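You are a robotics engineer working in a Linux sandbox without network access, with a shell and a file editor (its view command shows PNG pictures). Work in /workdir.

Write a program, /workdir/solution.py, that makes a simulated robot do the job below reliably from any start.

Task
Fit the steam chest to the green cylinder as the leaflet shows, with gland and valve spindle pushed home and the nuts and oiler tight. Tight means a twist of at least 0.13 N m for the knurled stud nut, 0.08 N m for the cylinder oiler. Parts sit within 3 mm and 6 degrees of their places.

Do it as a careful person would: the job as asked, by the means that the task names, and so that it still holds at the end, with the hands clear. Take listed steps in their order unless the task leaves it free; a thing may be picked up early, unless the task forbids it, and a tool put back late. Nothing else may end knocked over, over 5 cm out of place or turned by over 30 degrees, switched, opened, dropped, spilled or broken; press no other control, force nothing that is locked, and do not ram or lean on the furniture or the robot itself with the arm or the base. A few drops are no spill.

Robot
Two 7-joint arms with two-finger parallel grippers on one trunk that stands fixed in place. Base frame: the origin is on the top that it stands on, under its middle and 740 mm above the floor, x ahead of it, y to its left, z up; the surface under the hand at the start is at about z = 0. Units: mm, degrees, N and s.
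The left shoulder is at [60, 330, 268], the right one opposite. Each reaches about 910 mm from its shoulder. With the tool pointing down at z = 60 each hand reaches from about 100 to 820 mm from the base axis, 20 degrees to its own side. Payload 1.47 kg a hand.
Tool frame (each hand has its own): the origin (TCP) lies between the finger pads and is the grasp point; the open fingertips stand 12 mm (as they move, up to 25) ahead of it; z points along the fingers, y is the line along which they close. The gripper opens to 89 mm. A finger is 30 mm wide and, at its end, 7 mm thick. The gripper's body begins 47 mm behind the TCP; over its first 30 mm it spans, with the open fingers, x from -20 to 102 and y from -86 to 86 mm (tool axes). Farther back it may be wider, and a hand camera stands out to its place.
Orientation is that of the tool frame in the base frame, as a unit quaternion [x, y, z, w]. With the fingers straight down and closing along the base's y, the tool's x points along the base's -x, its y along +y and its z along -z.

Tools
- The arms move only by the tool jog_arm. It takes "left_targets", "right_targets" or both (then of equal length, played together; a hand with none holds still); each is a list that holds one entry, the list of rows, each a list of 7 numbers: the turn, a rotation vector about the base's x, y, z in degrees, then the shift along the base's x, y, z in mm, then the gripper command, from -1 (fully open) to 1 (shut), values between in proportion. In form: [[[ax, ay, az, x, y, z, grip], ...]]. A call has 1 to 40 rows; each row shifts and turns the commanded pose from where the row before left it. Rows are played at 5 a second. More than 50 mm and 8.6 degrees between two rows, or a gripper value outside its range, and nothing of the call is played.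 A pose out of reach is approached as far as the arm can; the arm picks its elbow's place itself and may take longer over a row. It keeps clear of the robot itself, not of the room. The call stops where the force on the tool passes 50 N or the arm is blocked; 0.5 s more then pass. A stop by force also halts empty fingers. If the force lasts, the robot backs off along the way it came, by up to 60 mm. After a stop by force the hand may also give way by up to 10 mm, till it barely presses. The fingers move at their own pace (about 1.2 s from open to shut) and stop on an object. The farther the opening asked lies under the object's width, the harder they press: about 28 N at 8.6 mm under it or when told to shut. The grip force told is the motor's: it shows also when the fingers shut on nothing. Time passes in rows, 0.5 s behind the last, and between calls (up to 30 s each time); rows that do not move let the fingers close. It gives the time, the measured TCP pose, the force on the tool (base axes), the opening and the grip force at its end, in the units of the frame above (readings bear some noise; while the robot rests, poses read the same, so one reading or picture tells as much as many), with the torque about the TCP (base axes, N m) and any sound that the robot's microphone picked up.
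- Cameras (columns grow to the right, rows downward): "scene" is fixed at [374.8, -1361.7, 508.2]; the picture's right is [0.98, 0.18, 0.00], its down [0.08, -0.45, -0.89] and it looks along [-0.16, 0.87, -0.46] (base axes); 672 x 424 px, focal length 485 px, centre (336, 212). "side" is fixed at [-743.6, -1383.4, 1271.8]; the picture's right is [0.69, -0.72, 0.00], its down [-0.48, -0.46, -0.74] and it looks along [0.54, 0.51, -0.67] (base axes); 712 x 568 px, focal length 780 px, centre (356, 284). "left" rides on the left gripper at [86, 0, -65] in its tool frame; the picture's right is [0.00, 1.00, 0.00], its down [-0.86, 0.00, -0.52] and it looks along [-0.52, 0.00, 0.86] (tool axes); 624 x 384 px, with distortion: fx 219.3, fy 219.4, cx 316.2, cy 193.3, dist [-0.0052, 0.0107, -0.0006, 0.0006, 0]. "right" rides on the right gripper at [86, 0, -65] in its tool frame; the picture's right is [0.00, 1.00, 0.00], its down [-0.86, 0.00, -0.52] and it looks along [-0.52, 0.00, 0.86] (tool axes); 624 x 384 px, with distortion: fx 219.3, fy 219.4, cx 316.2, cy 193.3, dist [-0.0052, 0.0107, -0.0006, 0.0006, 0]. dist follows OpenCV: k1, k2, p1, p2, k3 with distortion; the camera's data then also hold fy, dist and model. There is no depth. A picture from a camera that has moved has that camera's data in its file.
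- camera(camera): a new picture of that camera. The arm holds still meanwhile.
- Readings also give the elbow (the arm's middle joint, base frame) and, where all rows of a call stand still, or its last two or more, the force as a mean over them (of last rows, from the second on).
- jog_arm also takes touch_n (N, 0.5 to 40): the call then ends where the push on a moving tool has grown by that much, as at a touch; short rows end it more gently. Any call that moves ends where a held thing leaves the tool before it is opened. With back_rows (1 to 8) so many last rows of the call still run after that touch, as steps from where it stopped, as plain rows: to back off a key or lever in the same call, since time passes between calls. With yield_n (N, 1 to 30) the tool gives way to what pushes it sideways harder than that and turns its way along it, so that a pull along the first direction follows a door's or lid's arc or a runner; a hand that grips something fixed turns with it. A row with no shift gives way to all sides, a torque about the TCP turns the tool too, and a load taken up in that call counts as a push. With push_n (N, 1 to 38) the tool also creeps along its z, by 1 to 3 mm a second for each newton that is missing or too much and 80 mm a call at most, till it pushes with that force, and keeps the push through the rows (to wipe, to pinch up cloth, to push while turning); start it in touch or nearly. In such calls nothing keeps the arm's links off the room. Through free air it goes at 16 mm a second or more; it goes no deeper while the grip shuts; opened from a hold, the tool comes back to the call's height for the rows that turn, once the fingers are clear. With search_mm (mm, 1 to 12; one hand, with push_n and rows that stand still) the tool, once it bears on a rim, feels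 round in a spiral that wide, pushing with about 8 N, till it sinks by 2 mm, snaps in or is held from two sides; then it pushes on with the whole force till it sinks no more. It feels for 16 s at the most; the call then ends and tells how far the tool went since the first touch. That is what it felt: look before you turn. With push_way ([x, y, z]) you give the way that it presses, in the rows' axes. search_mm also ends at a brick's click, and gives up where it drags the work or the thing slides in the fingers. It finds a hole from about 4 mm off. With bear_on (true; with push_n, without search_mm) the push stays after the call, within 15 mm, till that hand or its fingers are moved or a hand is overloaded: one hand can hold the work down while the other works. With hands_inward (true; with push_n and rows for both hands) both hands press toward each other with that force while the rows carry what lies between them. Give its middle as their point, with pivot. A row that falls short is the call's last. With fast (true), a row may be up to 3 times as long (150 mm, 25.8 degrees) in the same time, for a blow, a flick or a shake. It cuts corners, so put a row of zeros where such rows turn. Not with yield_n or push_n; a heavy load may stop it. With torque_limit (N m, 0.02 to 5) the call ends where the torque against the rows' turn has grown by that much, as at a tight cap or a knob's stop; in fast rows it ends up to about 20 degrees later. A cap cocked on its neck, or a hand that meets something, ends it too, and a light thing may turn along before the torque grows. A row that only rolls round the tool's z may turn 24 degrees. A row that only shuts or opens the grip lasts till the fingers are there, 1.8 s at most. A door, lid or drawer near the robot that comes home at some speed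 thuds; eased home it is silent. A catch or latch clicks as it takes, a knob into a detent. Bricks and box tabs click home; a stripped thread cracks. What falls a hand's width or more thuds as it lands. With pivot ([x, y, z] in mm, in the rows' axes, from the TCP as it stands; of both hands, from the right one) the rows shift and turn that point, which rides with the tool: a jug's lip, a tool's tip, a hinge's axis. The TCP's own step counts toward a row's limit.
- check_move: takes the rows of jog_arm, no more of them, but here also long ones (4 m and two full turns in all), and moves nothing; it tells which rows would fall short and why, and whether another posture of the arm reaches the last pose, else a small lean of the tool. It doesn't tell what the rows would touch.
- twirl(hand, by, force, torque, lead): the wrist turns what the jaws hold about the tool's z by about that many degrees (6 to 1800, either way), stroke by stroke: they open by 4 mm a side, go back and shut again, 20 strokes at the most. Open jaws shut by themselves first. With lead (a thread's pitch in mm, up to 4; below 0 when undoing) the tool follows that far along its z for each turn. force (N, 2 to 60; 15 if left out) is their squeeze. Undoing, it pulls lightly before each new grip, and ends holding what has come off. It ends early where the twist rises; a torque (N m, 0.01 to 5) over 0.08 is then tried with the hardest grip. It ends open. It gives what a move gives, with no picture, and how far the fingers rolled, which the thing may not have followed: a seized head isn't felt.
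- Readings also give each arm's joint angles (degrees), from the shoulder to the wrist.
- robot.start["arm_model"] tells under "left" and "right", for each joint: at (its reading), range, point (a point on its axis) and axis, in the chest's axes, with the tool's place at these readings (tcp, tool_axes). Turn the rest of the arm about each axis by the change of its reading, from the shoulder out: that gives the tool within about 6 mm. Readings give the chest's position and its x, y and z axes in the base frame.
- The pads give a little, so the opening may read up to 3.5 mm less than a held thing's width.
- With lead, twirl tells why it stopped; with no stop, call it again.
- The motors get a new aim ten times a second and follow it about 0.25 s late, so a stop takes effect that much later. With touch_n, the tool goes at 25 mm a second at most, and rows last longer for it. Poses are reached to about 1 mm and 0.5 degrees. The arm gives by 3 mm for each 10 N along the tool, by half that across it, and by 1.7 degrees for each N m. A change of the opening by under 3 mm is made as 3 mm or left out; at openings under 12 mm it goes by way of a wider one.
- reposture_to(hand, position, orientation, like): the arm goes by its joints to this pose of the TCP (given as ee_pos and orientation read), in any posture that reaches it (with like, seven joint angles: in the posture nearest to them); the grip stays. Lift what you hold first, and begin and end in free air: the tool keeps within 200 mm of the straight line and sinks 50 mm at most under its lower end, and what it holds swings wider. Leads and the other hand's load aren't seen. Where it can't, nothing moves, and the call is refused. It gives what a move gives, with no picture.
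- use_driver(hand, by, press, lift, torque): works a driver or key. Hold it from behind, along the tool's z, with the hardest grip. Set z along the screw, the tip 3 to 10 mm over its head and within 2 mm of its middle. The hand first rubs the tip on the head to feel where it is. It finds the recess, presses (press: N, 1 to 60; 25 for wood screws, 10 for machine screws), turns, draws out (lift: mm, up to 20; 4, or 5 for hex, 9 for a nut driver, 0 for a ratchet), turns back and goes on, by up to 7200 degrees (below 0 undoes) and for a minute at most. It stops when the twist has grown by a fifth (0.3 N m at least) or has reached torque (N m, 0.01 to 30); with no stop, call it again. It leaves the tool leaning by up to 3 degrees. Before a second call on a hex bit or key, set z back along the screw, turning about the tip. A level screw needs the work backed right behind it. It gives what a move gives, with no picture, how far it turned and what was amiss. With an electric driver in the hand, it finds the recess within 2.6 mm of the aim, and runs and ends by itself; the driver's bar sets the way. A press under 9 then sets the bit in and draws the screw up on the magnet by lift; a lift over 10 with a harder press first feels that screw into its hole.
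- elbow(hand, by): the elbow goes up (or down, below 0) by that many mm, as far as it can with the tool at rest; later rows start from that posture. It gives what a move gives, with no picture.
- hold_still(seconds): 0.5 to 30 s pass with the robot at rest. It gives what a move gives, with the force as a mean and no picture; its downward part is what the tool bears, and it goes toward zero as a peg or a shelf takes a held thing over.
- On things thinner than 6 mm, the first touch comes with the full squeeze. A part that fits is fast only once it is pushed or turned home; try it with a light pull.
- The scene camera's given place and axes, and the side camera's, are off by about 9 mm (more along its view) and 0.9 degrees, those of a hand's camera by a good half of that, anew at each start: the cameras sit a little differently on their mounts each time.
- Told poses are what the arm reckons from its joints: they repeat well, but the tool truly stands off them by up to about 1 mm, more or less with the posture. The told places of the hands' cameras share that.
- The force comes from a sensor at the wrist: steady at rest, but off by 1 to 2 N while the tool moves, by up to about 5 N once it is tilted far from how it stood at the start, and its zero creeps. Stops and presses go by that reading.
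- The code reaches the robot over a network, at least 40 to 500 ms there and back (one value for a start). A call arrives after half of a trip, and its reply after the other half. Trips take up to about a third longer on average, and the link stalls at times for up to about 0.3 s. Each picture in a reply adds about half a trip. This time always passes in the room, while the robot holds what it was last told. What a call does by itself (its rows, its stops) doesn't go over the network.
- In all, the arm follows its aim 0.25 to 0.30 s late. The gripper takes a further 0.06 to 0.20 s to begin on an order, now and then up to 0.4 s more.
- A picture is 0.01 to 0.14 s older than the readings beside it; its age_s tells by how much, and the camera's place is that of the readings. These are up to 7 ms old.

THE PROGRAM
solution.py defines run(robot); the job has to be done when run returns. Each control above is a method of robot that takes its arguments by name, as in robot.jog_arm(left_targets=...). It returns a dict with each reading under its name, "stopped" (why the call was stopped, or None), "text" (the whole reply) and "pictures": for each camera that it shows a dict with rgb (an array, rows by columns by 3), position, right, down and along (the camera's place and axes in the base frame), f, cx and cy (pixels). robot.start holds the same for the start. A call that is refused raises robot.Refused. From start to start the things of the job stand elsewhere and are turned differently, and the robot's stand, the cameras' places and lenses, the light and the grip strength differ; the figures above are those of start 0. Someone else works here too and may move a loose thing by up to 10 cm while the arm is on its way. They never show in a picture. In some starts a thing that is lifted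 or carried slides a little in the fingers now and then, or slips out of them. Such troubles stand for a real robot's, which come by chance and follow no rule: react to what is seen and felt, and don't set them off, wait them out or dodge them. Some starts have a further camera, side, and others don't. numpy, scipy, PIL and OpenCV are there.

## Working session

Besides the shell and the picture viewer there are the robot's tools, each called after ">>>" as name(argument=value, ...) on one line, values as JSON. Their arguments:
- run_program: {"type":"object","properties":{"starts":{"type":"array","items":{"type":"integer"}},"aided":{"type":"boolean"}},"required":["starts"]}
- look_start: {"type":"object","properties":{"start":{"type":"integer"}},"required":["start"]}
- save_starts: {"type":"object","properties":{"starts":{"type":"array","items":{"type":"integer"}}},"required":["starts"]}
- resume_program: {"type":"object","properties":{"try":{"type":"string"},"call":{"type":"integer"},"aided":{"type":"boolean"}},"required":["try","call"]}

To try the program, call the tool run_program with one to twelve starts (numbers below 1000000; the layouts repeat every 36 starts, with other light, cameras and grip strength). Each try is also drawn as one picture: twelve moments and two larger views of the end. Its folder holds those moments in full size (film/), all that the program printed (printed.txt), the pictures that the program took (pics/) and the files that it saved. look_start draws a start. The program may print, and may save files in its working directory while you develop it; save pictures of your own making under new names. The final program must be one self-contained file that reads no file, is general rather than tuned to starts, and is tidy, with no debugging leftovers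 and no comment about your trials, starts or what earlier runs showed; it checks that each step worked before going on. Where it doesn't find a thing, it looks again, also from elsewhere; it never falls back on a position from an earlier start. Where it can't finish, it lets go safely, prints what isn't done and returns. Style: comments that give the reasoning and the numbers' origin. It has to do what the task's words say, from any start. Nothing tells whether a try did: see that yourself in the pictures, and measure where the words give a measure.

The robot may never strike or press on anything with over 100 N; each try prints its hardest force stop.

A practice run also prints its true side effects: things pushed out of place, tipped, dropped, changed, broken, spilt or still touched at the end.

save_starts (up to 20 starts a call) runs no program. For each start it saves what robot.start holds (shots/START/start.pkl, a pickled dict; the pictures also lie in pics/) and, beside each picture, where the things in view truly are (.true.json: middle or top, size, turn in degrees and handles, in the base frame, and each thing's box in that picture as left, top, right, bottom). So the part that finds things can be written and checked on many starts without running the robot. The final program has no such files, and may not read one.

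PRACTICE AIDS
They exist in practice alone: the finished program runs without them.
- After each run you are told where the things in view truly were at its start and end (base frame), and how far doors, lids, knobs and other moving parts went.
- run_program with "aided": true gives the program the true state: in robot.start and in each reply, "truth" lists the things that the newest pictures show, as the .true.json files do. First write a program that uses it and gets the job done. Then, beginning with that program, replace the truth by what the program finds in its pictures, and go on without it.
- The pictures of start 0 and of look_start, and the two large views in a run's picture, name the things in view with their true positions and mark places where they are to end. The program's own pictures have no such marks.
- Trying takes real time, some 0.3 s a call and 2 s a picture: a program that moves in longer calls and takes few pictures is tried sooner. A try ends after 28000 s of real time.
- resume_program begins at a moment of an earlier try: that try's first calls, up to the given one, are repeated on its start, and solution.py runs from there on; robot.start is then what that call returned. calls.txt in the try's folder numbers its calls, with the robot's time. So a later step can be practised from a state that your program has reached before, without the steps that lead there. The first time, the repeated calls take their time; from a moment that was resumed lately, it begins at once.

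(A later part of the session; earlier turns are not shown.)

```bash
cd /workdir && sed -n 255,432p src/a_shapes.py; sed -n 1,25p src/b_edges.py
```

```text
    return s


def plate_edges(s, z):
    s.rectangle((0, 0, z), *PLATE, corner=5)
    for stud in STUDS:
        s.circle(stud + z * Z, -Z, 3.2, 12)


def gasket_shape():
    s = Shape()
    s.frame("copper", PLATE, (32, 15), (0, 2))
    plate_edges(s, 2)
    s.rectangle((0, 0, 2), 32.1, 15.15, sense=-1)
    s.thickness = 2
    return s


def valve_shape():
    s = Shape()
    s.box("bronze", (-15, 15), (-14, 14), (0, 11))
    for side in (-1, 1):
        s.box("bronze", (-15, 15), (4 * side, 14 * side), (11, 22))
        s.line((-13, 14 * side, 22), (13, 14 * side, 22))
        s.line((-11, 4 * side, 22), (11, 4 * side, 22))
        s.line((15 * side, -13, 0), (15 * side, 13, 0))
        s.line((-13, 14 * side, 0), (13, 14 * side, 0))
        for end in (-15, 15):
            s.line((end, 7 * side, 22), (end, 13 * side, 22), 2)
            s.line((end, 14 * side, 2), (end, 14 * side, 20), 4)
    return s


def chest_shape():
    s = Shape()
    s.frame("green", PLATE, (32, 15), (0, 25))
    s.frame("steel", PLATE, (32, 15), (25, 26))
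    plate_edges(s, 26)
    s.rectangle((0, 0, 26), 32, 15)
    s.repeat_edges_underneath()
    return s


def gland_shape():
    """The origin is on the axis, at the shoulder between the spigot and the hexagon."""
    s = Shape()
    s.lathe("brass", ORIGIN, X, [(-12, 4.6), (-10, 5.6), (0, 5.6)])
    s.lathe("brass", ORIGIN, X, [(0, 11.5), (13.4, 11.5)], sides=6, outlined=False)
    corners = 11.5 * s.spokes(X, 6)
    for a, b in zip(corners, np.roll(corners, 1, 0)):
        s.line(a + X, a + 12.4 * X)
        s.line(a, b)
        s.line(a + 13.4 * X, b + 13.4 * X)
    s.circle(-12 * X, X, 4.6)
    s.circle(13.4 * X, X, 3.3)
    return s


def spindle_shape():
    """The origin is on the axis, where the rod meets the head."""
    s = Shape()
    s.lathe("steel", ORIGIN, X, [(-103, 0.6), (-97, 2.6), (0, 2.6)], sides=8)
    s.lathe("steel", ORIGIN, X, [(0, 7.3), (24, 7.3)])
    for x in (0, 24):
        s.circle(x * X, X, 7.3, 24)
    s.circle(-103 * X, X, 0.6, 8)
    return s


def cover_shape():
    s = Shape()
    s.box("green", (-PLATE[0], PLATE[0]), (-PLATE[1], PLATE[1]), (0, 8))
    s.lathe("green", ORIGIN, Z, [(8, 10), (16, 10)], outlined=False)
    s.lathe("brass", ORIGIN, Z, [(16, 3), (25, 3)], sides=8)
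    plate_edges(s, 8)
    s.repeat_edges_underneath()
    return s


def nut_shape():
    s = Shape()
    s.lathe("brass", ORIGIN, Z, [(0, 8.8), (12, 8.8)], sides=16)
    s.circle(12 * Z, Z, 8.8, 32)
    s.circle(12 * Z, Z, 2.4, 12)
    s.repeat_edges_underneath()
    return s


def oiler_shape():
    """The origin is at the end of the stem, which screws on to the cover's nipple."""
    s = Shape()
    s.lathe("brass", ORIGIN, Z, [(0, 6), (9.7, 6), (13.8, 11.8), (27, 11.8)])
    s.lathe("brass", ORIGIN, Z, [(27, 12.8), (31, 12.8), (34, 4)])
    s.lathe("brass", ORIGIN, Z, [(34, 2.5), (38, 2.5)], sides=8)
    for z, radius, count in ((0, 6, 16), (13.8, 11.8, 24), (31, 12.8, 24), (38, 2.5, 8)):
        s.circle(z * Z, Z, radius, count)
    return s


def rack_shape():
    """One gasket's half of the wooden rack, in that gasket's frame."""
    s = Shape()
    s.box("wood", (-38, 38), (-48, 48), (-20, -12))
    for side in (-1, 1):
        s.box("wood", (21 * side, 31 * side), (-48, 48), (-12, 0))
    return s


def rest_shape():
    """The wooden rest, in the frame of the spindle that lies on it."""
    s = Shape()
    s.box("wood", (-93, 7), (-17.5, 17.5), (-25, -15))
    for x in (-78.5, -7.5):
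        s.box("wood", (x - 3, x + 3), (-9, 9), (-15, 2))
    return s


def column_shape():
    """An arm's column, or the pole between the two. The hands come from ahead, so the room
    behind it is closed to them as well."""
    s = Shape()
    s.lathe(None, ORIGIN, Z, [(0, 52), (300, 52)], sides=16, outlined=False)
    s.box(None, (-250, 0), (-52, 52), (0, 300))
    return s


SHAPES = {"cylinder": cylinder_shape(), "gasket": gasket_shape(), "valve": valve_shape(),
          "chest": chest_shape(), "gland": gland_shape(), "spindle": spindle_shape(),
          "cover": cover_shape(), "nut": nut_shape(), "oiler": oiler_shape(),
          "rack": rack_shape(), "rest": rest_shape(), "column": column_shape()}

FULL_OPENING = 89


def tip_reach(opening):
    """How far the fingertips stand ahead of the TCP: they swing on 55 mm links, and are
    12 mm ahead when fully open and 25 mm at the most."""
    return np.sqrt(55 ** 2 - (opening / 2 - 9) ** 2) - 30


@functools.lru_cache(maxsize=None)
def hand_shape(opening, whole=True):
    """The hand in its tool frame; unless whole, only what its own camera can see of it."""
    s = Shape()
    half, tip = opening / 2, tip_reach(opening)
    knuckle = (half + 55 - 0.14 * opening, -35 - 0.37 * opening)
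    link = [(half, tip - 42), (half + 17, tip - 42), knuckle, (50, -95), (half / 2, -50)]
    for side in (-1, 1):
        s.box(None, (-15, 15), (side * half, side * (half + 7)), (tip - 42, tip))
        s.box(None, (-12, 12), (side * (half + 7), side * (half + 14)), (tip - 42, tip - 8))
        s.solid(None, [(x, side * y, z) for x in (-15, 15) for y, z in link])
    s.solid(None, [(side * x, y, z) for side in (-1, 1) for y in (-52, 52)
                   for x, z in ((21, -47), (30, -77), (40, -170))])
    if whole:
        s.box(None, (74, 108), (-24, 24), (-100, -60))      # the camera
        s.box(None, (-63, -35), (-20, 20), (-122, -82))     # a box opposite it
        s.lathe(None, ORIGIN, Z, [(-200, 50), (-170, 46)], sides=8, outlined=False)
        # The forearm ends 76 mm beside the tool's axis, on a side that the robot chooses.
        s.lathe(None, ORIGIN, Z, [(-295, 100), (-247, 125), (-200, 100)], outlined=False)
    return s


class Thing:
    def __init__(self, kind, at, shape=None):
        self.kind, self.pose = kind, at
        self.shape = shape or SHAPES[kind]
        self.score = 0.0        # how well it matched the pictures in which it was found
        self.lost = False       # then the pose only tells where it was last known to be
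        self.stand = None       # the wood on which it was laid out, until it is taken off
        self.failed_grips = []  # an arm and a tool pose each
        self.step = None        # once it is fitted: the step of the leaflet

    @property
    def centre(self):
        return apply(self.pose, self.shape.middle)

    def at(self, other_pose):
        return Thing(self.kind, other_pose, self.shape)


# ------------------------------------------------------------------------------------------
# Pictures, and poses from their edges
# ------------------------------------------------------------------------------------------
def camera_pose(picture):
    axes = np.array([picture["right"], picture["down"], picture["along"]], float).T
    return rigid(Rotation.from_matrix(axes).as_matrix(), picture["position"])


def ramp(values, zero, one):
    return np.clip((values - zero) / (one - zero), 0, 1)


class View:
    """A picture from a hand's camera. The arm's current correction of the camera's mount is
    applied whenever the view is used, so earlier views gain from a later calibration."""

    def __init__(self, picture, arm):
        self.arm, self.rgb = arm, picture["rgb"]
        self.told = camera_pose(picture)
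        self.tool = self.told @ inv(arm.told_mount)
        self.hand = Thing("hand", self.tool, hand_shape(round(arm.width), False))
        self.focal = np.array([picture["f"], picture.get("fy", picture["f"])], float)
        self.middle = np.array([picture["cx"], picture["cy"]], float)
```

```bash
cd /workdir && cat src/d_motion.py src/e_plan.py
```

```text
# ------------------------------------------------------------------------------------------
# Moving the arms
# ------------------------------------------------------------------------------------------
class Setback(Exception):
    """A step did not go as planned. It may be tried again."""


class FellShort(Setback):
    """The arm did not get where it was sent."""


DOWN = pose(pitch=180)


def tool_pose(xyz, yaw, lean=0, roll=0):
    """Fingers down. At yaw 0 the camera is on the side of -x; a lean lowers the camera."""
    return pose(xyz, yaw, -lean, roll) @ DOWN


def attitude(tool):
    """Yaw, lean and roll, as tool_pose takes them."""
    m = tool @ DOWN
    return np.degrees([np.arctan2(m[1, 0], m[0, 0]), np.arcsin(np.clip(m[2, 0], -1, 1)),
                       np.arctan2(m[2, 1], m[2, 2])])


class Ground:
    """The height of all that stands on the bench, on a millimetre grid. The hands come from
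    above, so this is all that is needed to keep them clear."""
    CORNER, SIZE = np.array([-300, -1300]), np.array([1200, 2600])
    RING = np.array([(0, 0)] + [(np.cos(a), np.sin(a)) for a in np.arange(8) * np.pi / 4])

    def __init__(self, things, heights=None):
        self.z = np.zeros(self.SIZE, np.float32)
        solids = [apply(t.pose, corners) for t in things for _, corners, _ in t.shape.solids]
        for corners in sorted(solids, key=lambda c: c[:, 2].max()):
            cells = ((corners[:, :2] - self.CORNER)[:, ::-1] * 16).astype(np.int32)
            cv2.fillConvexPoly(self.z, cv2.convexHull(cells), corners[:, 2].max(), shift=4)
        if heights is not None:
            np.maximum(self.z, heights, out=self.z)

    def height(self, points, margin=0):
        """The greatest height within margin of each point."""
        cells = points[..., None, :2] + margin * self.RING - self.CORNER + 0.5
        i, j = np.moveaxis(np.clip(cells, 0, self.SIZE - 1).astype(int), -1, 0)
        return self.z[i, j].max(-1)

    def room(self, points, margin):
        """How far the points may sink, if they keep margin away from things sideways."""
        return (points[..., 2] - self.height(points, margin)).min(-1)


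class Arm:
    CRUISE = 200        # an empty hand's height: 25 mm of finger and 15 to spare over the oiler

    def __init__(self, robot, side):
        self.robot, self.side, self.reply = robot, side, robot.start
        model = robot.start["arm_model"][side]
        self.shoulder = np.add(robot.start["chest position"], model["point"][0])
        self.roll_sign = np.sign(np.dot(model["axis"][6], model["tool_axes"][2]))
        self.told_mount = inv(self.tool) @ camera_pose(robot.start["pictures"][side])
        self.mount_error, self.calibrated = np.eye(4), False
        self.mat_colour = np.array([-0.25, 0, 4.4])     # as View.colours last measured it
        self.aim, self.landings = self.tool, 1      # the pose that the motors were last told
        self.opening = FULL_OPENING
        self.holding = self.in_hand = None          # a Thing, and its pose in the tool frame
        self.held_width = self.taken_from = None    # as it was taken: the opening, and its pose
        self.way_out = None                         # from a seat: the pose to withdraw to
        self.parked = False

    @property
    def tool(self):
        rotation = Rotation.from_quat(self.reply[self.side + "_orientation"]).as_matrix()
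        return rigid(rotation, self.reply[self.side + "_ee_pos"])

    @property
    def width(self):
        return self.reply[self.side + "_width"]

    @property
    def force(self):
        return np.array(self.reply[self.side + "_force"], float)

    @property
    def wrench(self):
        """The force and the torque on the tool."""
        return np.array([self.force, self.reply[self.side + "_wrist_torque"]], float)

    @property
    def roll(self):
        """The last joint's angle, counted about the tool's z."""
        return self.roll_sign * self.reply[self.side + "_joint angles"][6]

    def look(self):
        return View(self.robot.camera(camera=self.side)["pictures"][self.side], self)

    def rows(self, start, poses, step, angle):
        grip = float(np.clip(1 - 2 * self.opening / FULL_OPENING, -1, 1))
        rows = []
        for a, b in zip([start] + poses, poses):
            shift, degrees = difference(a, b)
            count = max(1, int(np.ceil(max(norm(shift) / step, norm(degrees) / angle) - 1e-6)))
            rows += [[*map(float, np.r_[degrees, shift] / count), grip]] * count
        return rows

    def take_reply(self, reply, touching):
        """Keep track of the commanded pose. The joints move in steps, so single readings
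        scatter by 0.3 mm about it; in free air their running mean tells it better."""
        self.reply, self.parked = reply, False
        shift, degrees = difference(self.aim, self.tool)
        fell_short = not touching and (norm(shift) > 4 or norm(degrees) > 2)
        if reply["stopped"] or fell_short:
            self.aim, self.landings = self.tool, 0
        elif not touching:
            self.landings = min(self.landings + 1, 5)
            self.aim = moved(self.aim, shift / self.landings, degrees / self.landings)
        if self.holding:
            self.holding.pose = self.tool @ self.in_hand
            if "left the tool" in (reply["stopped"] or "") or self.width < self.held_width - 6:
                part, self.holding = self.holding, None
                part.lost = True
                raise Setback(f"the {part.kind} slipped out of the fingers")
        if "passed its limit" in (reply["stopped"] or ""):
            raise Setback("the hand met something")
        if "leant on" in reply["text"] and not touching:
            raise FellShort("the arm met something")
        if fell_short and not reply["stopped"]:
            raise FellShort("the arm fell short of its aim")

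    def move(self, *poses, step=40, angle=8, touching=False, **options):
        """Go through the poses in straight lines. Returns why the call ended early, or None."""
        rows = self.rows(self.aim, list(poses), step, angle)
        for first in range(0, len(rows), 40):
            for row in rows[first:first + 40]:
                self.aim = moved(self.aim, row[3:6], row[:3])
            reply = self.robot.jog_arm(**{self.side + "_targets": [rows[first:first + 40]]},
                                       **options)
            self.take_reply(reply, touching)
            if reply["stopped"]:
                return reply["stopped"]
        return None

    def shift(self, by, **options):
        return self.move(moved(self.aim, by), **options)

    def true_up(self, goal):
        """The arm stops up to 1 mm off its aim; take that out, as far as the readings show it."""
        for _ in range(3):
            shift = (goal - self.tool)[:3, 3] * (1, 1, 0)
            if norm(shift) > 0.35:
                self.shift(np.clip(0.8 * shift, -1, 1), touching=True)

    def press(self, poses, newtons, way, **options):
        """Go through poses while the robot's force control keeps up a push along a way."""
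        stopped = self.move(*poses, push_n=newtons, push_way=[float(c) for c in way],
                            touching=True, **options)
        self.aim = moved(self.aim, ((self.tool - self.aim)[:3, 3] @ way) * way)
        return stopped

    def wiggle(self, way, radius):
        """Push a part lightly along a way while it circles three times, out and back in, and
        rocks a little, so that it passes over the place where it drops in."""
        a = unit(np.cross(way, Y if abs(way[2]) > 0.5 else Z))
        b, phases = np.cross(way, a), np.linspace(0, np.pi, 25)[1:]
        self.press([moved(self.aim, radius * abs(np.sin(t)) ** 0.7
                          * (np.cos(6 * t) * a + np.sin(6 * t) * b), 0.4 * np.sin(10 * t) * way)
                    for t in phases], 3, way)

    def relax(self, zero, way, turning=True):
        """Follow what has pushed the tool across a way, or twisted it, since the wrench read
        zero. The arm gives by 1.5 to 3 mm for 10 N, and by 1.7 degrees for each N m."""
        force, torque = self.wrench - zero
        force, torque = force - (force @ way) * way, (torque @ way) * way * turning
        if norm(force) > 1 or norm(torque) > 0.08:
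            self.move(moved(self.aim, np.clip(0.2 * force, -2, 2), 1.7 * torque), touching=True)

    def grip(self, opening):
        self.opening = float(np.clip(opening, 0, FULL_OPENING))
        self.move(self.aim, touching=True)

    def twirl(self, degrees, twist, pitch):
        """Screw down what is between the fingers. Returns whether it took the twist."""
        self.holding = None
        self.take_reply(self.robot.twirl(hand=self.side, by=degrees, force=20, torque=twist,
                                         lead=pitch), touching=True)
        self.aim, self.opening = self.tool, self.width
        return "rose to the torque" in (self.reply["stopped"] or "")

    def can_follow(self, poses):
        """Ask the robot whether the arm reaches all of these poses, one after the other."""
        for step in (60, 120, 240):     # check_move takes long rows, but no more than 40
            kept = [self.aim]
            for here, following in zip(poses, poses[1:]):
                (shift, degrees), onward = difference(kept[-1], here), difference(here, following)
                corner = min(norm(shift), norm(onward[0])) > 3 and \
                    angle_between(shift, onward[0]) > 50
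                if corner or norm(shift) + 2 * norm(degrees) > step:
                    kept.append(here)
            if len(kept) <= 40:
                rows = self.rows(self.aim, kept[1:] + poses[-1:], 1e4, 180)
                try:
                    reply = self.robot.check_move(**{self.side + "_targets": [rows]})
                except self.robot.Refused:
                    return False
                return "fall short" not in reply["text"]
        return False

    def usual_roll(self, tool):
        """About where the last joint stands at a pose, with the elbow up."""
        return wrap(heading(tool[:3, 3] - self.shoulder) + 180 - attitude(tool)[0])

    def out_in_the_open(self, place):
        """A place moved ahead until the hand can turn freely there: 260 mm from the arm's
        own column, 200 mm from the other arm's and from the pole at the origin."""
        place = np.array(place, float)
        x, y = self.shoulder[:2]
        for column_x, column_y, radius in ((x, y, 260), (x, -y, 200), (0, 0, 200)):
            if abs(place[1] - column_y) < radius:
                place[0] = max(place[0], column_x + np.sqrt(radius ** 2
                                                            - (place[1] - column_y) ** 2))
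        return place

    def routes(self, start, roll, goal, ground, body, cruise=0):
        """Ways from start to goal, one for each way round that the wrist may have: each is a
        list of poses and the wrist's roll at its end. The hand leaves the columns before it
        turns, and keeps its body (points in the tool frame) 15 mm clear of the ground."""
        a, b = (np.r_[m[:3, 3], attitude(m)] for m in (start, goal))
        usual = roll + wrap(self.usual_roll(start) - roll)
        swing = wrap(heading(b[:3] - self.shoulder) - heading(a[:3] - self.shoulder))
        final = self.usual_roll(goal)
        finals = [f for f in (final, final - 360 * np.sign(final)) if abs(f) < 215]
        for final in sorted(finals, key=lambda f: abs(f - usual) * (abs(f) < 185) + 9 * abs(f)
                            * (abs(f) >= 185)):
            b[3] = a[3] + swing - (final - usual)
            turning = abs(b[3] - a[3]) > 30
            stops, open_legs = [a, b], []
            if turning or norm(b[:2] - a[:2]) > 110:
                leave, enter = self.out_in_the_open(a), self.out_in_the_open(b)
                upright = [g * (1, 1, 1, 1, 0, 0) if turning and abs(g[4]) > 20 else g
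                           for g in (leave, enter)]
                stops, open_legs = [a, leave, *upright, enter, b], [1, 2, 3]
            places, in_the_open = [a], [False]
            for leg, (p, q) in enumerate(zip(stops, stops[1:])):
                count = int(np.ceil(max(norm((q - p)[:2]) / 36, norm((q - p)[3:]) / 7.6)))
                for t in np.arange(1, count + 1) / max(count, 1):
                    place = p + (q - p) * t
                    places.append(self.out_in_the_open(place) if leg in open_legs else place)
                    in_the_open.append(leg in open_legs)
            places = np.array(places)
            places[:, 2] = self.heights(places, np.array(in_the_open), a[2], b[2], ground, body,
                                        cruise)
            poses = [tool_pose(p[:3], *p[3:]) for p in places]
            yield poses[int(places[0, 2] < a[2] + 1):] + [goal] * int(
                places[-1, 2] > b[2] + 0.01 or len(places) == 1), final

    @staticmethod
    def heights(places, in_the_open, first, last, ground, body, cruise):
        """The tool's height along a way. The arm cuts corners by some 30 mm, so it rises that
        much ahead of a high thing, and it does not dip between two of them."""
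        run = np.r_[0, np.cumsum(norm(np.diff(places[:, :2], axis=0), axis=1))]
        needed = np.array([15 - ground.room(apply(tool_pose(p[:3] * (1, 1, 0), *p[3:]), body), 15)
                           for p in places])
        apart = np.abs(run[:, None] - run)
        z = (needed - 1.5 * np.maximum(apart - 36, 0)).max(1)
        z[[0, -1]] = needed[[0, -1]]
        climb = np.minimum(first + 1.5 * run, last + 1.5 * (run[-1] - run))
        z = np.maximum(z, np.where(in_the_open, np.minimum(climb, cruise), 0))
        z = np.maximum(z, np.maximum(first - 1.2 * run, last - 1.2 * (run[-1] - run)))
        return np.minimum(np.maximum.accumulate(z), np.maximum.accumulate(z[::-1])[::-1])

    def body(self, load=None):
        """Points on the hand, and on a load (a Thing in the tool frame)."""
        points = hand_shape(round(self.opening)).skin
        if load is None and self.holding:
            load = self.holding.at(self.in_hand)
        return points if load is None else np.vstack([points, apply(load.pose, load.shape.skin)])

    def travel(self, goal, ground, then=()):
        """Go to a pose over whatever lies between; False if the arm can't, or can't go on to
        the poses in then. A load is carried low, so that it can't fall far."""
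        cruise = 0 if self.holding else self.CRUISE
        for poses, _ in self.routes(self.aim, self.roll, goal, ground, self.body(), cruise):
            if self.can_follow(poses + list(then)):
                way = [self.aim] + poses
                try:
                    stopped = self.move(*poses, step=49, angle=8.5)
                except FellShort:
                    # It keeps farther from the robot than the check foresaw: back out again.
                    reached = np.argmin([norm(np.r_[difference(self.tool, at)]) for at in way])
                    self.move(*way[reached::-1][:5], touching=True)
                    self.aim = self.tool
                    return False
                if stopped:
                    raise Setback(stopped)
                return True
        return False

    def strain(self, tool):
        """How awkward a pose is likely to be for this arm; infinite if it is out of reach.
        The last joint lies 247 mm behind the TCP and reaches 724 mm from the shoulder."""
        wrist = apply(tool, (0, 0, -247)) - self.shoulder
        radius = norm(wrist[:2])
        stretch = np.hypot(radius - 76, wrist[2]) + 76
        # The arm also has to pass the pole, and the other arm's column with its bulky joints.
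        pole, other = (norm(foot - np.clip(foot @ wrist[:2] / radius ** 2, 0, 1) * wrist[:2])
                       for foot in (-self.shoulder[:2], -2 * self.shoulder[:2] * (0, 1)))
        if stretch > 730 or radius < 150 or pole < 90 or other < 130:
            return np.inf
        return (0.3 * max(0, 250 - radius) + 0.3 * max(0, stretch - 620) + 0.02 * radius
                + 0.8 * max(0, 160 - pole) + 0.5 * max(0, 220 - other)
                + 0.6 * max(0, abs(self.usual_roll(tool)) - 140))


# ------------------------------------------------------------------------------------------
# Choosing a grip
# ------------------------------------------------------------------------------------------
def patch(xs=(0,), ys=(0,), zs=(0,)):
    return np.array(list(itertools.product(xs, ys, zs)), float)


# A hold is a closing direction and a width, and the points where the pads may bear (all in the
# part's frame). The pad has to reach some way beyond such a point for it to count, and may stand
# up to slide mm off their middle. The less handy holds have a cost.
Hold = collections.namedtuple("Hold", "across width points reach slide cost", defaults=(24, 0))

# A gasket that lies flat leaves no room below its edges, and level fingertips ride over them.
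# Leaning fingers catch it with their lowest corners, which are set down beside its middle.
PINCH = Hold(Y, 58, patch(), 0, cost=60)
HOLDS = {
    "gasket": [Hold(Y, 58, patch(xs=range(-42, 43, 2)), 2.5), PINCH,
               *(Hold(Y, 14, patch(xs=range(-28, 29, 2), ys=[y]), 2.5, 8, 25) for y in (-22, 22))],
    "valve": [Hold(Y, 28, patch(xs=range(-14, 15, 2), zs=range(7, 22, 2)), 1),
              Hold(X, 30, patch(ys=range(-13, 14, 2), zs=range(7, 22, 2)), 1, cost=1)],
    "chest": [Hold(Y, 58, patch(range(-42, 43, 3), zs=range(9, 26, 3)), 1),
              *(Hold(Y, 14, patch(range(-27, 28, 3), [y], range(9, 26, 3)), 1, 8, 25)
                for y in (-22, 22)),
              *(Hold(Z, 26, patch(range(-30, 31, 3), y + np.arange(-6, 7, 3), [13]), 1, cost=25)
                for y in (-22, 22))],
    "gland": [Hold(across, 23, patch(xs=range(1, 14)), 4) for across in Shape.spokes(X, 6)[:3]],
    "spindle": [Hold(across, 15, patch(xs=range(1, 24)), 4) for across in Shape.spokes(X, 6)[:3]],
    "cover": [Hold(Y, 58, patch(xs=range(-42, 43, 2), zs=(3, 4.5, 6)), 1)],
    "nut": [Hold(across, 17.6, patch(zs=range(3, 12)), 1) for across in Shape.spokes(Z, 12)[:6]],
    "oiler": [Hold(across, 25.6, patch(zs=range(17, 31)), 3)
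              for across in Shape.spokes(Z, 12)[:6]],
}
LEANS = (0, 10, -10, 20, -20, 30, -30, 43, -43, 55, -55)

# The grip is the tool's pose in the part's frame. The part has to be let go lift above its
# goal if the fingers would otherwise touch down first.
Plan = collections.namedtuple("Plan", "arm hold grip opening goal lift")


def above(tool, distance=55):
    """A pose to come down from, sliding along the pads. From 55 mm, the camera sees the part
    ahead of the fingers."""
    across = tool[:3, 1]
    return moved(tool, distance * unit(Z - across[2] * across))


@functools.lru_cache(maxsize=None)
def finger_points(*openings):
    """The leading edges of the fingers, at each of some openings."""
    rim = [(x, y, 0) for x in (-15, -7.5, 0, 7.5, 15) for y in (0, 7)]
    rim += [(x, 14, -8) for x in (-12, 0, 12)]
    rim += [(x, y, z) for x in (-15, 15) for y in (0, 7) for z in (-6, -12, -20, -30)]
    return np.array([(x, side * (opening / 2 + y), tip_reach(opening) + z)
                     for opening in openings for side in (-1, 1) for x, y, z in rim])


def pad_places(hold, frame, centred):
    """Ways to shift the tool from a frame so that the pads bear well, and what each costs."""
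    if hold is PINCH:
        return np.array([(15 * np.sign(frame[2, 0]), 0, -tip_reach(hold.width))]), np.zeros(1)
    points, slide = apply(inv(frame), hold.points)[:, ::2], 0 if centred else hold.slide
    slides, depths = (a.ravel() for a in np.meshgrid(np.arange(-slide, slide + 1, 2.0),
                                                    np.arange(-8, 18, 1.0)))
    bears = (np.abs(points[:, 0] - slides[:, None]) <= 15 - hold.reach / 2) \
        & (points[:, 1] <= depths[:, None] - hold.reach + 0.01)
    share = bears / np.maximum(bears.sum(1, keepdims=True), 1)
    middle = share @ points
    # What keeps a part from swinging between the pads is the length along which they bear.
    length = np.sqrt(12 * np.maximum((share @ points ** 2 - middle ** 2).sum(1), 1e-6))
    # The farther they reach past it, the more surely they have it.
    spare = depths - points[:, 1].min()
    cost = (150 / length + 12 * (1 - bears.sum(1) / max(bears.sum(1).max(), 1)) + 0.1 * depths
            + 0.3 * np.abs(middle[:, 0] - slides) + 0.5 * np.abs(middle[:, 0])
            + np.maximum(0, 14 - spare))
    good = length > 5
    return np.c_[slides, 0 * slides, depths - tip_reach(hold.width)][good], cost[good]


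def complete_plan(arm, thing, hold, frame, goal, ground, screwed):
    """The best place for the pads that leaves the hand clear at both ends, with its cost."""
    shifts, cost = pad_places(hold, frame, screwed)
    width, start, end = hold.width, thing.pose @ frame, goal @ frame
    room, gaps = (-0.8, [(4, 0)]) if hold is PINCH else (1.5, [(7, 0), (4, 10)])
    lift = room - ground.room(apply(end, finger_points(width, width + 8) + shifts[:, None]), 2.5)
    # A gasket is gripped past its underside, so it has to fall the last bit along the studs.
    fall = 12 if thing.kind == "gasket" else 0
    cost = cost + 25 * ((lift > 0) & (goal[2, 3] + lift > SHOULDER - 1.5))
    for gap, extra in gaps:
        points = finger_points(width, width + gap, width + 2 * gap) + shifts[:, None]
        clear = (ground.room(apply(start, points), 0.5 * gap) >= room) & (lift <= fall + 0.01)
        if clear.any():
            best = np.where(clear, cost, np.inf).argmin()
            grip = frame @ pose(shifts[best])
            body = hand_shape(round(width + 2 * gap)).skin
            body = body[body[:, 2] < -25]
            if min(ground.room(apply(at @ grip, body), 5) for at in (thing.pose, goal)) > 5:
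                return cost[best] + extra, Plan(arm, hold, grip, width + 2 * gap, goal,
                                                max(lift[best], 0))
    return np.inf, None


def plans(arms, thing, goals, ground, screwed=False):
    """Ways to take a part and bring it to one of the goals, each a pose with a cost, without
    letting go in between; the best first. One to be screwed on is gripped along its axis."""
    queue = []
    for hold, side, lean in itertools.product(HOLDS[thing.kind], (-1, 1), LEANS):
        across = side * thing.pose[:3, :3] @ hold.across
        roll = 90 - angle_between(across, Z)
        start = pose(apply(thing.pose, hold.points.mean(0)), heading(across) - 90, roll=roll) \
            @ tool_pose(ORIGIN, 0, lean)
        frame = inv(thing.pose) @ start
        if abs(roll) > 45 or screwed and frame[2, 2] > -0.999 \
                or hold is PINCH and not 14 < angle_between(frame[:3, 2], -Z) < 33:
            continue
        # Leaning back from the spindle's head, the camera can see its tip.
        blind = thing.kind == "spindle" and (frame[0, 2] > -0.3 or frame[0, 0] < 0)
        for arm in arms:
            effort = 12 if arm.parked else min(10, 0.2 * norm(difference(arm.aim, start)[1]))
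            effort += arm.strain(start) + 0.3 * abs(lean) + 0.5 * abs(roll) + 35 * blind + hold.cost
            effort += 150 * sum(other is arm and norm(difference(at, start)[1]) < 8
                                for other, at in thing.failed_grips)
            for goal, extra in goals if effort < np.inf else ():
                end = goal @ frame
                if abs(end[2, 1]) < 0.1 and end[2, 2] < -0.5:
                    cost = effort + extra + arm.strain(end) + 0.3 * angle_between(end[:3, 2], -Z)
                    queue.append((cost, len(queue), None, (arm, thing, hold, frame, goal)))
    heapq.heapify(queue)
    while queue and queue[0][0] < np.inf:
        cost, number, plan, draft = heapq.heappop(queue)
        if plan:
            yield plan
        else:
            extra, plan = complete_plan(*draft, ground, screwed)
            heapq.heappush(queue, (cost + extra, number, plan, None))
```

```bash
cd /workdir && cat src/f_job.py
```

```text
# ------------------------------------------------------------------------------------------
# Knowing where things are, and moving them about
# ------------------------------------------------------------------------------------------
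class Bench:
    """The two arms, and what is known of the things before them."""

    def __init__(self, robot):
        self.left, self.right = self.arms = [Arm(robot, "left"), Arm(robot, "right")]
        self.columns = [Thing("column", pose(foot * (1, 1, 0)))
                        for foot in (self.left.shoulder, self.right.shoulder, ORIGIN)]
        self.cylinder = None
        self.fitted = []        # the parts on it, in the leaflet's order
        self.parts = []         # all others
        self.stands = []        # the gaskets' rack and the spindle's rest
        self.heights = None     # of the leaflet and the other kits
        self.bore_known = False
        self.searches = 0

    def assembly(self):
        return [self.cylinder] * bool(self.cylinder) + self.fitted

    def loose(self, kind=None):
        """The parts that are known to lie somewhere."""
        return [part for part in self.parts if kind in (None, part.kind) and not part.lost
                and not any(part is arm.holding for arm in self.arms)]

    def things(self, without=None):
        return [thing for thing in self.assembly() + self.loose() + self.stands
                if thing is not without]

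    def ground(self, without=None, columns=False):
        return Ground(self.things(without) + self.columns * columns, self.heights)

    def park(self, arm):
        """Out to the arm's own side, clear of the other arm wherever that may work."""
        side = np.sign(arm.shoulder[1])
        if not arm.parked:
            arm.opening = FULL_OPENING
            self.go(arm, tool_pose((160, 690 * side, 300), 180 + 60 * side))
            arm.parked = True

    def use(self, arm):
        self.park(self.left if arm is self.right else self.right)

    def go(self, arm, goal, then=()):
        if not arm.travel(goal, self.ground(), then):
            raise Setback(f"the {arm.side} arm finds no way")

    def clear_of_ground(self, arm, tool, room=10):
        """A tool pose, raised if need be until the hand and its load have that much room."""
        sink = self.ground().room(apply(tool, arm.body()), room)
        return moved(tool, max(0, room - sink) * Z)

    # ---- taking stock --------------------------------------------------------------------
    def survey(self, x=330, z=250):
        """Pictures of the whole mat from above, every 230 mm. The kit lies within about half
        a metre of the cylinder, which stands before the robot."""
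        views, middle = [], self.cylinder and self.cylinder.pose[1, 3]
        for arm, side in ((self.left, 1), (self.right, -1)):
            for y in side * np.array([115, 345, 575, 805]):
                far = abs(y) > 400 and side > 0 if middle is None else abs(y - middle) > 600
                self.use(arm)
                arm.opening = FULL_OPENING
                if not far and arm.travel(tool_pose((x, y, z), 180 + 90 * side, -20), self.ground()):
                    views.append(arm.look())
                    for cylinder in find(views[-1], ["cylinder"]) if middle is None else ():
                        middle = cylinder.pose[1, 3] if cylinder.score > 1.3 else None
        return views

    def take_stock(self, views, as_laid_out):
        """The loose parts are those that the views show best, as many as the kit has left.
        Earlier ones that they don't show make up the number."""
        found, assembly = [], self.assembly()
        for view in views:
            for part in find(view, list(HOLDS), assembly, as_laid_out):
                part.score += 0.4 * share_in_sight(view, part, assembly) \
                    - norm(part.centre - view.camera[:3, 3]) / 1500
                if abs(part.centre[1] - self.cylinder.pose[1, 3]) < 620:
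                    found.append(part)
        found, earlier = best_apart(found), [] if as_laid_out else self.parts
        earlier = [part for part in earlier if not any(
            other.kind == part.kind and overlap(part, other) for other in found)]
        self.parts, self.bore_known = [], False
        for part in found + sorted(earlier, key=lambda p: not (p.lost or perched(p))):
            if sum(other.kind == part.kind for other in self.fitted + self.parts) < COUNTS[part.kind]:
                self.parts.append(part)
        self.stands = [] if as_laid_out else self.stands
        for part in self.parts:
            if on_stand(part) and (as_laid_out or not any(overlap(s, part) for s in self.stands)):
                part.stand = Thing(STANDS[part.kind], part.pose)
                self.stands.append(part.stand)
        heights = map_the_rest(views, self.things())
        self.heights = heights if as_laid_out else np.minimum(self.heights, heights)

    def set_up(self):
        """Find the cylinder and the parts, and calibrate both cameras on them."""
        views = []
        for x in (330, 220, 420):
            views += self.survey(x)
            if self.cylinder is None:
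                found = best_apart([thing for view in views for thing in find(view, ["cylinder"])])
                if not found:
                    continue
                self.cylinder = found[0]
                self.cylinder.pose = found[0].pose @ pose(yaw=90 - 90 * rod_end(views, found[0]))
                self.take_stock(views, True)
            for arm in (self.right, self.left):
                views += [] if arm.calibrated else self.calibrate(arm)
            self.take_stock(views, True)
            if len(self.parts) == sum(COUNTS.values()) - 1:
                return
        if self.cylinder is None:
            raise Setback("the cylinder is nowhere to be seen")

    def calibrate(self, arm):
        """Calibrate on the cylinder or, if that is far from this arm, on one of the plates.
        Returns the views taken."""
        def awkwardness(thing):
            return abs(norm((thing.pose[:3, 3] - arm.shoulder)[:2]) - 400) \
                - 150 * (thing is self.cylinder)

        self.use(arm)
        plates = [part for part in self.loose() if part.kind in ("gasket", "chest", "cover")]
        for anchor in sorted([self.cylinder] + plates, key=awkwardness):
            views, away = [], heading(anchor.pose[:3, 3] - arm.shoulder)
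            for yaw, aside in ((90, -40), (90, 40), (180, 0), (270, 0)):
                z = 160 if anchor is self.cylinder else anchor.centre[2] + 100
                tool = tool_pose((*anchor.pose[:2, 3], z), away + yaw) @ pose((-10, aside, 0))
                if arm.travel(self.clear_of_ground(arm, tool), self.ground()):
                    views.append(arm.look())
            before, copy = arm.mount_error, anchor.at(anchor.pose)
            if len(views) >= 3 and calibrate(views, copy) > 0.55:
                anchor.pose, arm.calibrated = copy.pose, True
                return views
            arm.mount_error = before
        raise Setback(f"the {arm.side} camera could not be calibrated")

    # ---- looking closely -----------------------------------------------------------------
    def now_lies(self, part, at):
        """Note a part's pose. As long as it lies as it was laid out, that shows its stand's."""
        if norm(np.r_[difference(part.pose, at)]) > 15:
            part.stand, part.failed_grips = None, []
        part.pose, part.lost = at, False
        if part.stand:
            part.stand.pose = at

    def notice(self, view, wanted):
        """Follow up the loose parts around the wanted one: they may have been moved. Returns
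        whether the view shows the wanted one."""
        known, seen = self.assembly(), []
        unhidden = view.unhidden(known)
        for part in self.loose():
            if norm(part.centre - wanted.centre) < 150 and share_in_sight(view, part, known) > 0.5:
                copy = part.at(part.pose)
                sharpen(view, copy, known)
                colours, edges = likeness(view, copy, unhidden), view.support(copy, known)
                if colours + edges > 1.45 or edges > (0.5 if perched(part) else 0.85):
                    self.now_lies(part, copy.pose)
                    seen.append(part)
        missed = [part for part in self.loose() if part not in seen and not perched(part)
                  and norm(part.centre - wanted.centre) < 260]
        for found in find(view, sorted({part.kind for part in missed}), known + seen):
            same = [part for part in self.parts if part.kind == found.kind and part not in seen]
            part = min(same, key=lambda p: norm(p.centre - found.centre), default=None)
            if part in missed and norm(part.centre - found.centre) < 150 and (
                    found.score > 1.3 or part is wanted and overlap(part, found)):
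                self.now_lies(part, found.pose)
                self.bore_known &= part.kind != "chest"
                seen.append(part)
        for chest in seen:
            end = bore_end(view, chest, known + self.loose()) if chest.kind == "chest" else 0
            if end:
                chest.pose, self.bore_known = chest.pose @ pose(yaw=90 - 90 * end), True
        return wanted in seen

    def views_of(self, point, sides):
        """Pictures of a point, each from one of the sides (headings from it to the camera),
        taken by whichever arm gets there more easily."""
        options = []
        for arm, side, lean in itertools.product(self.arms, sides, (0, -20, 20)):
            # The camera is then 200 mm away, and looks down at 50 degrees.
            tool = tool_pose(point, side + 180, lean) @ pose((40, 0, -90))
            options.append((arm.strain(tool) + 0.5 * abs(lean) + 40 * arm.parked, len(options),
                            arm, side, tool))
        done = []
        for strain, _, arm, side, tool in sorted(options):
            if strain < np.inf and side not in done:
                self.use(arm)
                arm.opening = FULL_OPENING
                if arm.travel(self.clear_of_ground(arm, tool), self.ground()):
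                    done.append(side)
                    yield arm.look()

    def look_for(self, part):
        """Look from three sides at where a part was last known to be, and failing that over
        the whole mat. Each search takes other sides than the one before."""
        self.searches += 1
        sides, place = 35 * self.searches + np.array([0, 90, 180, 270]), part.centre
        if part.lost:
            # It may have come to lie on top of anything near, so the hand stays above that.
            place[2] = self.ground().height(place, 35) + 15
        for second_look in (False, True):
            views = []
            for view in itertools.islice(self.views_of(place, sides), 3):
                if not part.lost and self.notice(view, part):
                    return
                views.append(view)
            part.lost, self.bore_known = True, self.bore_known and part.kind != "chest"
            found = make_out(views, part.kind, place, self.things()) if len(views) > 1 else None
            note("make_out", part.kind, found and (ps(found.pose), np.round(found.detail, 2), perched(found)))
            if found:
                self.now_lies(part, found.pose)
                if second_look or norm(found.centre - place) < 70:
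                    return
            place, sides = found.centre if found else place * (1, 1, 0), sides + 45
            part.lost = True
        self.take_stock(self.survey((330, 220, 420)[self.searches % 3], 210), False)
        raise Setback(f"the {part.kind} is not where it was")

    def find_bore(self, chest):
        ends = heading(chest.pose[:, 0]) + np.array([0, 180, 35, 215, -35, 145])
        for view in self.views_of(chest.centre, ends):
            if not self.notice(view, chest):
                self.look_for(chest)
            if self.bore_known:
                return
        raise Setback("neither end of the chest could be seen")

    # ---- handling ------------------------------------------------------------------------
    def pick_up(self, part, goals, screwed=False):
        """Close the fingers on a part so that it can be brought to one of the goals. Returns
        the plan, or None if no arm has such a grip."""
        out_of_reach, seen_by, seen_from = [], None, None
        for _ in range(6):
            if part.kind == "chest" and not self.bore_known:
                self.find_bore(part)
            for plan in plans(self.arms, part, goals, self.ground(part, True), screwed):
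                arm, tool = plan.arm, part.pose @ plan.grip
                if not any(other is arm and norm(difference(at, tool)[1]) < 8
                           for other, at in out_of_reach):
                    self.use(arm)
                    arm.opening = plan.opening
                    if arm.travel(above(tool), self.ground(), [tool]):
                        break
                    out_of_reach.append((arm, tool))
            else:
                return None
            # The arm's errors change with its posture, so the last look is from about here.
            if arm is seen_by and norm(np.r_[difference(seen_from, arm.aim)]) < 35:
                self.grasp(plan, part)
                return plan
            seen_from = arm.aim
            seen_by = arm if self.notice(arm.look(), part) else self.look_for(part)
        raise Setback(f"the {part.kind} could not be made out from close by")

    def grasp(self, plan, part):
        """Come down on a part, and close the fingers."""
        arm, tool, width = plan.arm, part.pose @ plan.grip, plan.hold.width
        note("grasp", part.kind, plan.hold[:2], "pinch" * (plan.hold is PINCH), tp(tool), plan.lift)
        part.failed_grips.append((arm, tool))       # until it has worked
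        if plan.hold is PINCH:
            # The fingertips advance by 2 mm as they close, which presses them to the ground.
            arm.move(above(tool, 4), step=4, touch_n=6)
            arm.move(above(tool, -5), step=1, touch_n=2, touching=True)
            there = arm.tool[2, 3] < tool[2, 3] + 1
        else:
            arm.move(tool, step=4, touch_n=6)
            there = norm(difference(arm.tool, tool)[0]) < 2.5
        if there:
            # The fingers press hardest from 8.6 mm under the width on.
            arm.grip(width - 10 if width > 24 else 0)
        if not there or not -4.5 < arm.width - width < 2:
            part.lost = True
            raise Setback(f"the fingers did not get hold of the {part.kind}")
        arm.holding, arm.in_hand, arm.held_width = part, inv(plan.grip), arm.width
        arm.taken_from, part.stand = None if perched(part) else part.pose, None
        part.failed_grips.pop()

    @staticmethod
    def lift(arm):
        arm.shift(8 * Z, step=3)
        arm.shift(22 * Z, step=8)

    def measure_load(self, view):
        """Where the held part really is. It can slide between the pads and swing about the
        closing direction, but little else. Returns whether it could be made out."""
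        arm, part = view.arm, view.arm.holding
        part.pose, others = view.tool @ arm.in_hand, self.assembly()
        x, y, z = view.tool[:3, :3].T
        back, pads = arm.in_hand[:3, :3].T, apply(inv(arm.in_hand), tip_reach(arm.width) * Z)
        motions = np.array([np.r_[size * back @ way, ORIGIN] for size, way in
                            ((1.5, X), (0.4, Y), (0.8, Z))]
                           + [np.r_[np.radians(size) * np.cross(pads, back @ way), size * back @ way]
                              for size, way in ((0.3, X), (0.8, Y), (0.4, Z))]).T
        view.scan(part, lattice((x, 3, 0.3), (y, 1.2, 0.3)), [ORIGIN], others)
        fit_edges([view], {part: motions}, others)
        if view.support(part, others) < 0.5:
            part.pose = view.tool @ arm.in_hand
            view.scan(part, lattice((x, 12, 0.7), (z, 10, 1)), lattice((y, 24, 3)), others)
            fit_edges([view], {part: 2 * motions}, others)
            if view.support(part, others) < 0.4:
                return False
        arm.in_hand = inv(view.tool) @ part.pose
        return True

    @staticmethod
    def let_go(arm):
        """Open by 5 mm a side, and lift the hand off."""
        arm.holding = arm.way_out = None
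        arm.grip(arm.width + 12)
        arm.move(above(arm.aim, 10), step=4, touching=True)
        arm.move(above(arm.aim, 35), step=15, touching=True)

    def put_down(self, arm, goal):
        """Set the held part down at a pose on the bench; False if the arm can't get there."""
        part, tool = arm.holding, goal @ inv(arm.in_hand)
        if not arm.travel(moved(tool, 30 * Z), self.ground(), [moved(tool, 10 * Z)]):
            return False
        seen = self.measure_load(arm.look())
        tool = goal @ inv(arm.in_hand)
        if not arm.move(moved(tool, 5 * Z), step=5, touch_n=6):
            arm.move(moved(tool, -2 * Z), step=1, touch_n=2, touching=True)
        self.now_lies(part, goal)
        part.lost = not seen or arm.tool[2, 3] > tool[2, 3] + 3
        self.let_go(arm)
        return True

    def clear_hands(self):
        """After a setback, bring both hands out into free air. What one of them still holds is
        put back, or else on a free spot."""
        for arm in self.arms:
            part, arm.aim = arm.holding, arm.tool
            if not part and not arm.parked and self.ground().room(apply(arm.aim, arm.body()), 10) < 30:
                self.let_go(arm)
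            if part and arm.way_out is not None:
                self.withdraw(arm)
            if part:
                as_held = moved(part.pose, -part.centre * (1, 1, 0)
                                - apply(part.pose, part.shape.corners)[:, 2].min() * Z)
                goals = [pose(spot, yaw) @ as_held for yaw in (0, 90, -90, 180)
                         for spot in self.free_spots(part)]
                if not any(goal is not None and self.put_down(arm, goal)
                           for goal in [arm.taken_from] + goals):
                    raise Setback(f"there is nowhere to put the {part.kind} down")
                part.lost |= perched(part)

    @staticmethod
    def withdraw(arm):
        """Take a part back along the way to its seat."""
        arm.move(arm.way_out, step=3, touch_n=10, touching=True)
        arm.way_out = None

    def free_spots(self, part):
        """Places with room for the fingers all round a part, in easy reach of the arm that
        works at the cylinder, and near to where the part is."""
        ground, y = self.ground(part), self.cylinder.pose[1, 3]
        spots = patch(range(200, 441, 20), y + np.arange(-300, 301, 20))
        radius = part.shape.radius + 45
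        taken = np.max([ground.height(spots + r * way, 12) for r in np.arange(0, radius, 12)
                        for way in Shape.spokes(Z, 16)], 0)
        tall = np.max([ground.height(spots + r * way, 20) for r in (60, 100, 140)
                       for way in Shape.spokes(Z, 16)], 0)
        columns = np.min([norm(spots - column.pose[:3, 3], axis=1) for column in self.columns], 0)
        cost = (20 * taken + 2 * tall + 3 * np.maximum(0, 290 - columns)
                + 0.5 * norm(spots - part.centre, axis=1))
        chosen = []
        for spot in spots[np.argsort(cost)]:
            if len(chosen) < 3 and all(norm(spot - other) > 90 for other in chosen):
                chosen.append(spot)
        return chosen

    def rearrange(self, part, goals, screwed):
        """Set a part down the right way up, where it can be gripped for its goals. If one move
        can't do that, move it out into the open or tip it part of the way."""
        ground, places = self.ground(part, True), []
        up = part.pose[2, :3]
        for (number, spot), (resting, period) in itertools.product(
                enumerate(self.free_spots(part)), RESTING[part.kind]):
            for yaw in range(0, 360, 30) if not on_stand(Thing(part.kind, resting)) else ():
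                at = pose(spot, yaw) @ resting
                ready = next(plans(self.arms, part.at(at), goals[::len(goals) // 3 + 1], ground,
                                   screwed), None)
                same_way_up = angle_between(at[2, :3], up) < 20
                places.append((at, 10 * number + (0 if ready else 150 + 50 * same_way_up)))
        plan = self.pick_up(part, places)
        if plan is None:
            raise Setback(f"neither arm can get at the {part.kind}")
        self.lift(plan.arm)
        if not self.put_down(plan.arm, plan.goal):
            raise Setback(f"the {plan.arm.side} arm finds no way")

    def choose(self, kind):
        """The part of this kind to take next. One that has fallen may lie in the way, so it
        goes first."""
        for x in (330, 220, 420):
            if not any(part.kind == kind for part in self.parts):
                self.take_stock(self.survey(x, 210), False)
        part = min((part for part in self.parts if part.kind == kind), default=None,
                   key=lambda p: (not p.lost, not perched(p), norm(p.centre - self.cylinder.centre)))
        if part is None:
            raise Setback(f"no {kind} is to be seen")
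        if part.lost:
            self.look_for(part)
        return part

    def fetch(self, part, seats, screwed):
        """Close the fingers on a part, ready for one of the seats. Returns the plan and that seat."""
        goals = [(self.cylinder.pose @ seat, 0) for seat in seats]
        for _ in range(4):
            if part.lost:
                self.look_for(part)
            plan = self.pick_up(part, goals, screwed)
            if plan:
                return plan, inv(self.cylinder.pose) @ plan.goal
            self.rearrange(part, goals, screwed)
        raise Setback(f"there is no grip from which the {part.kind} can be fitted")
```

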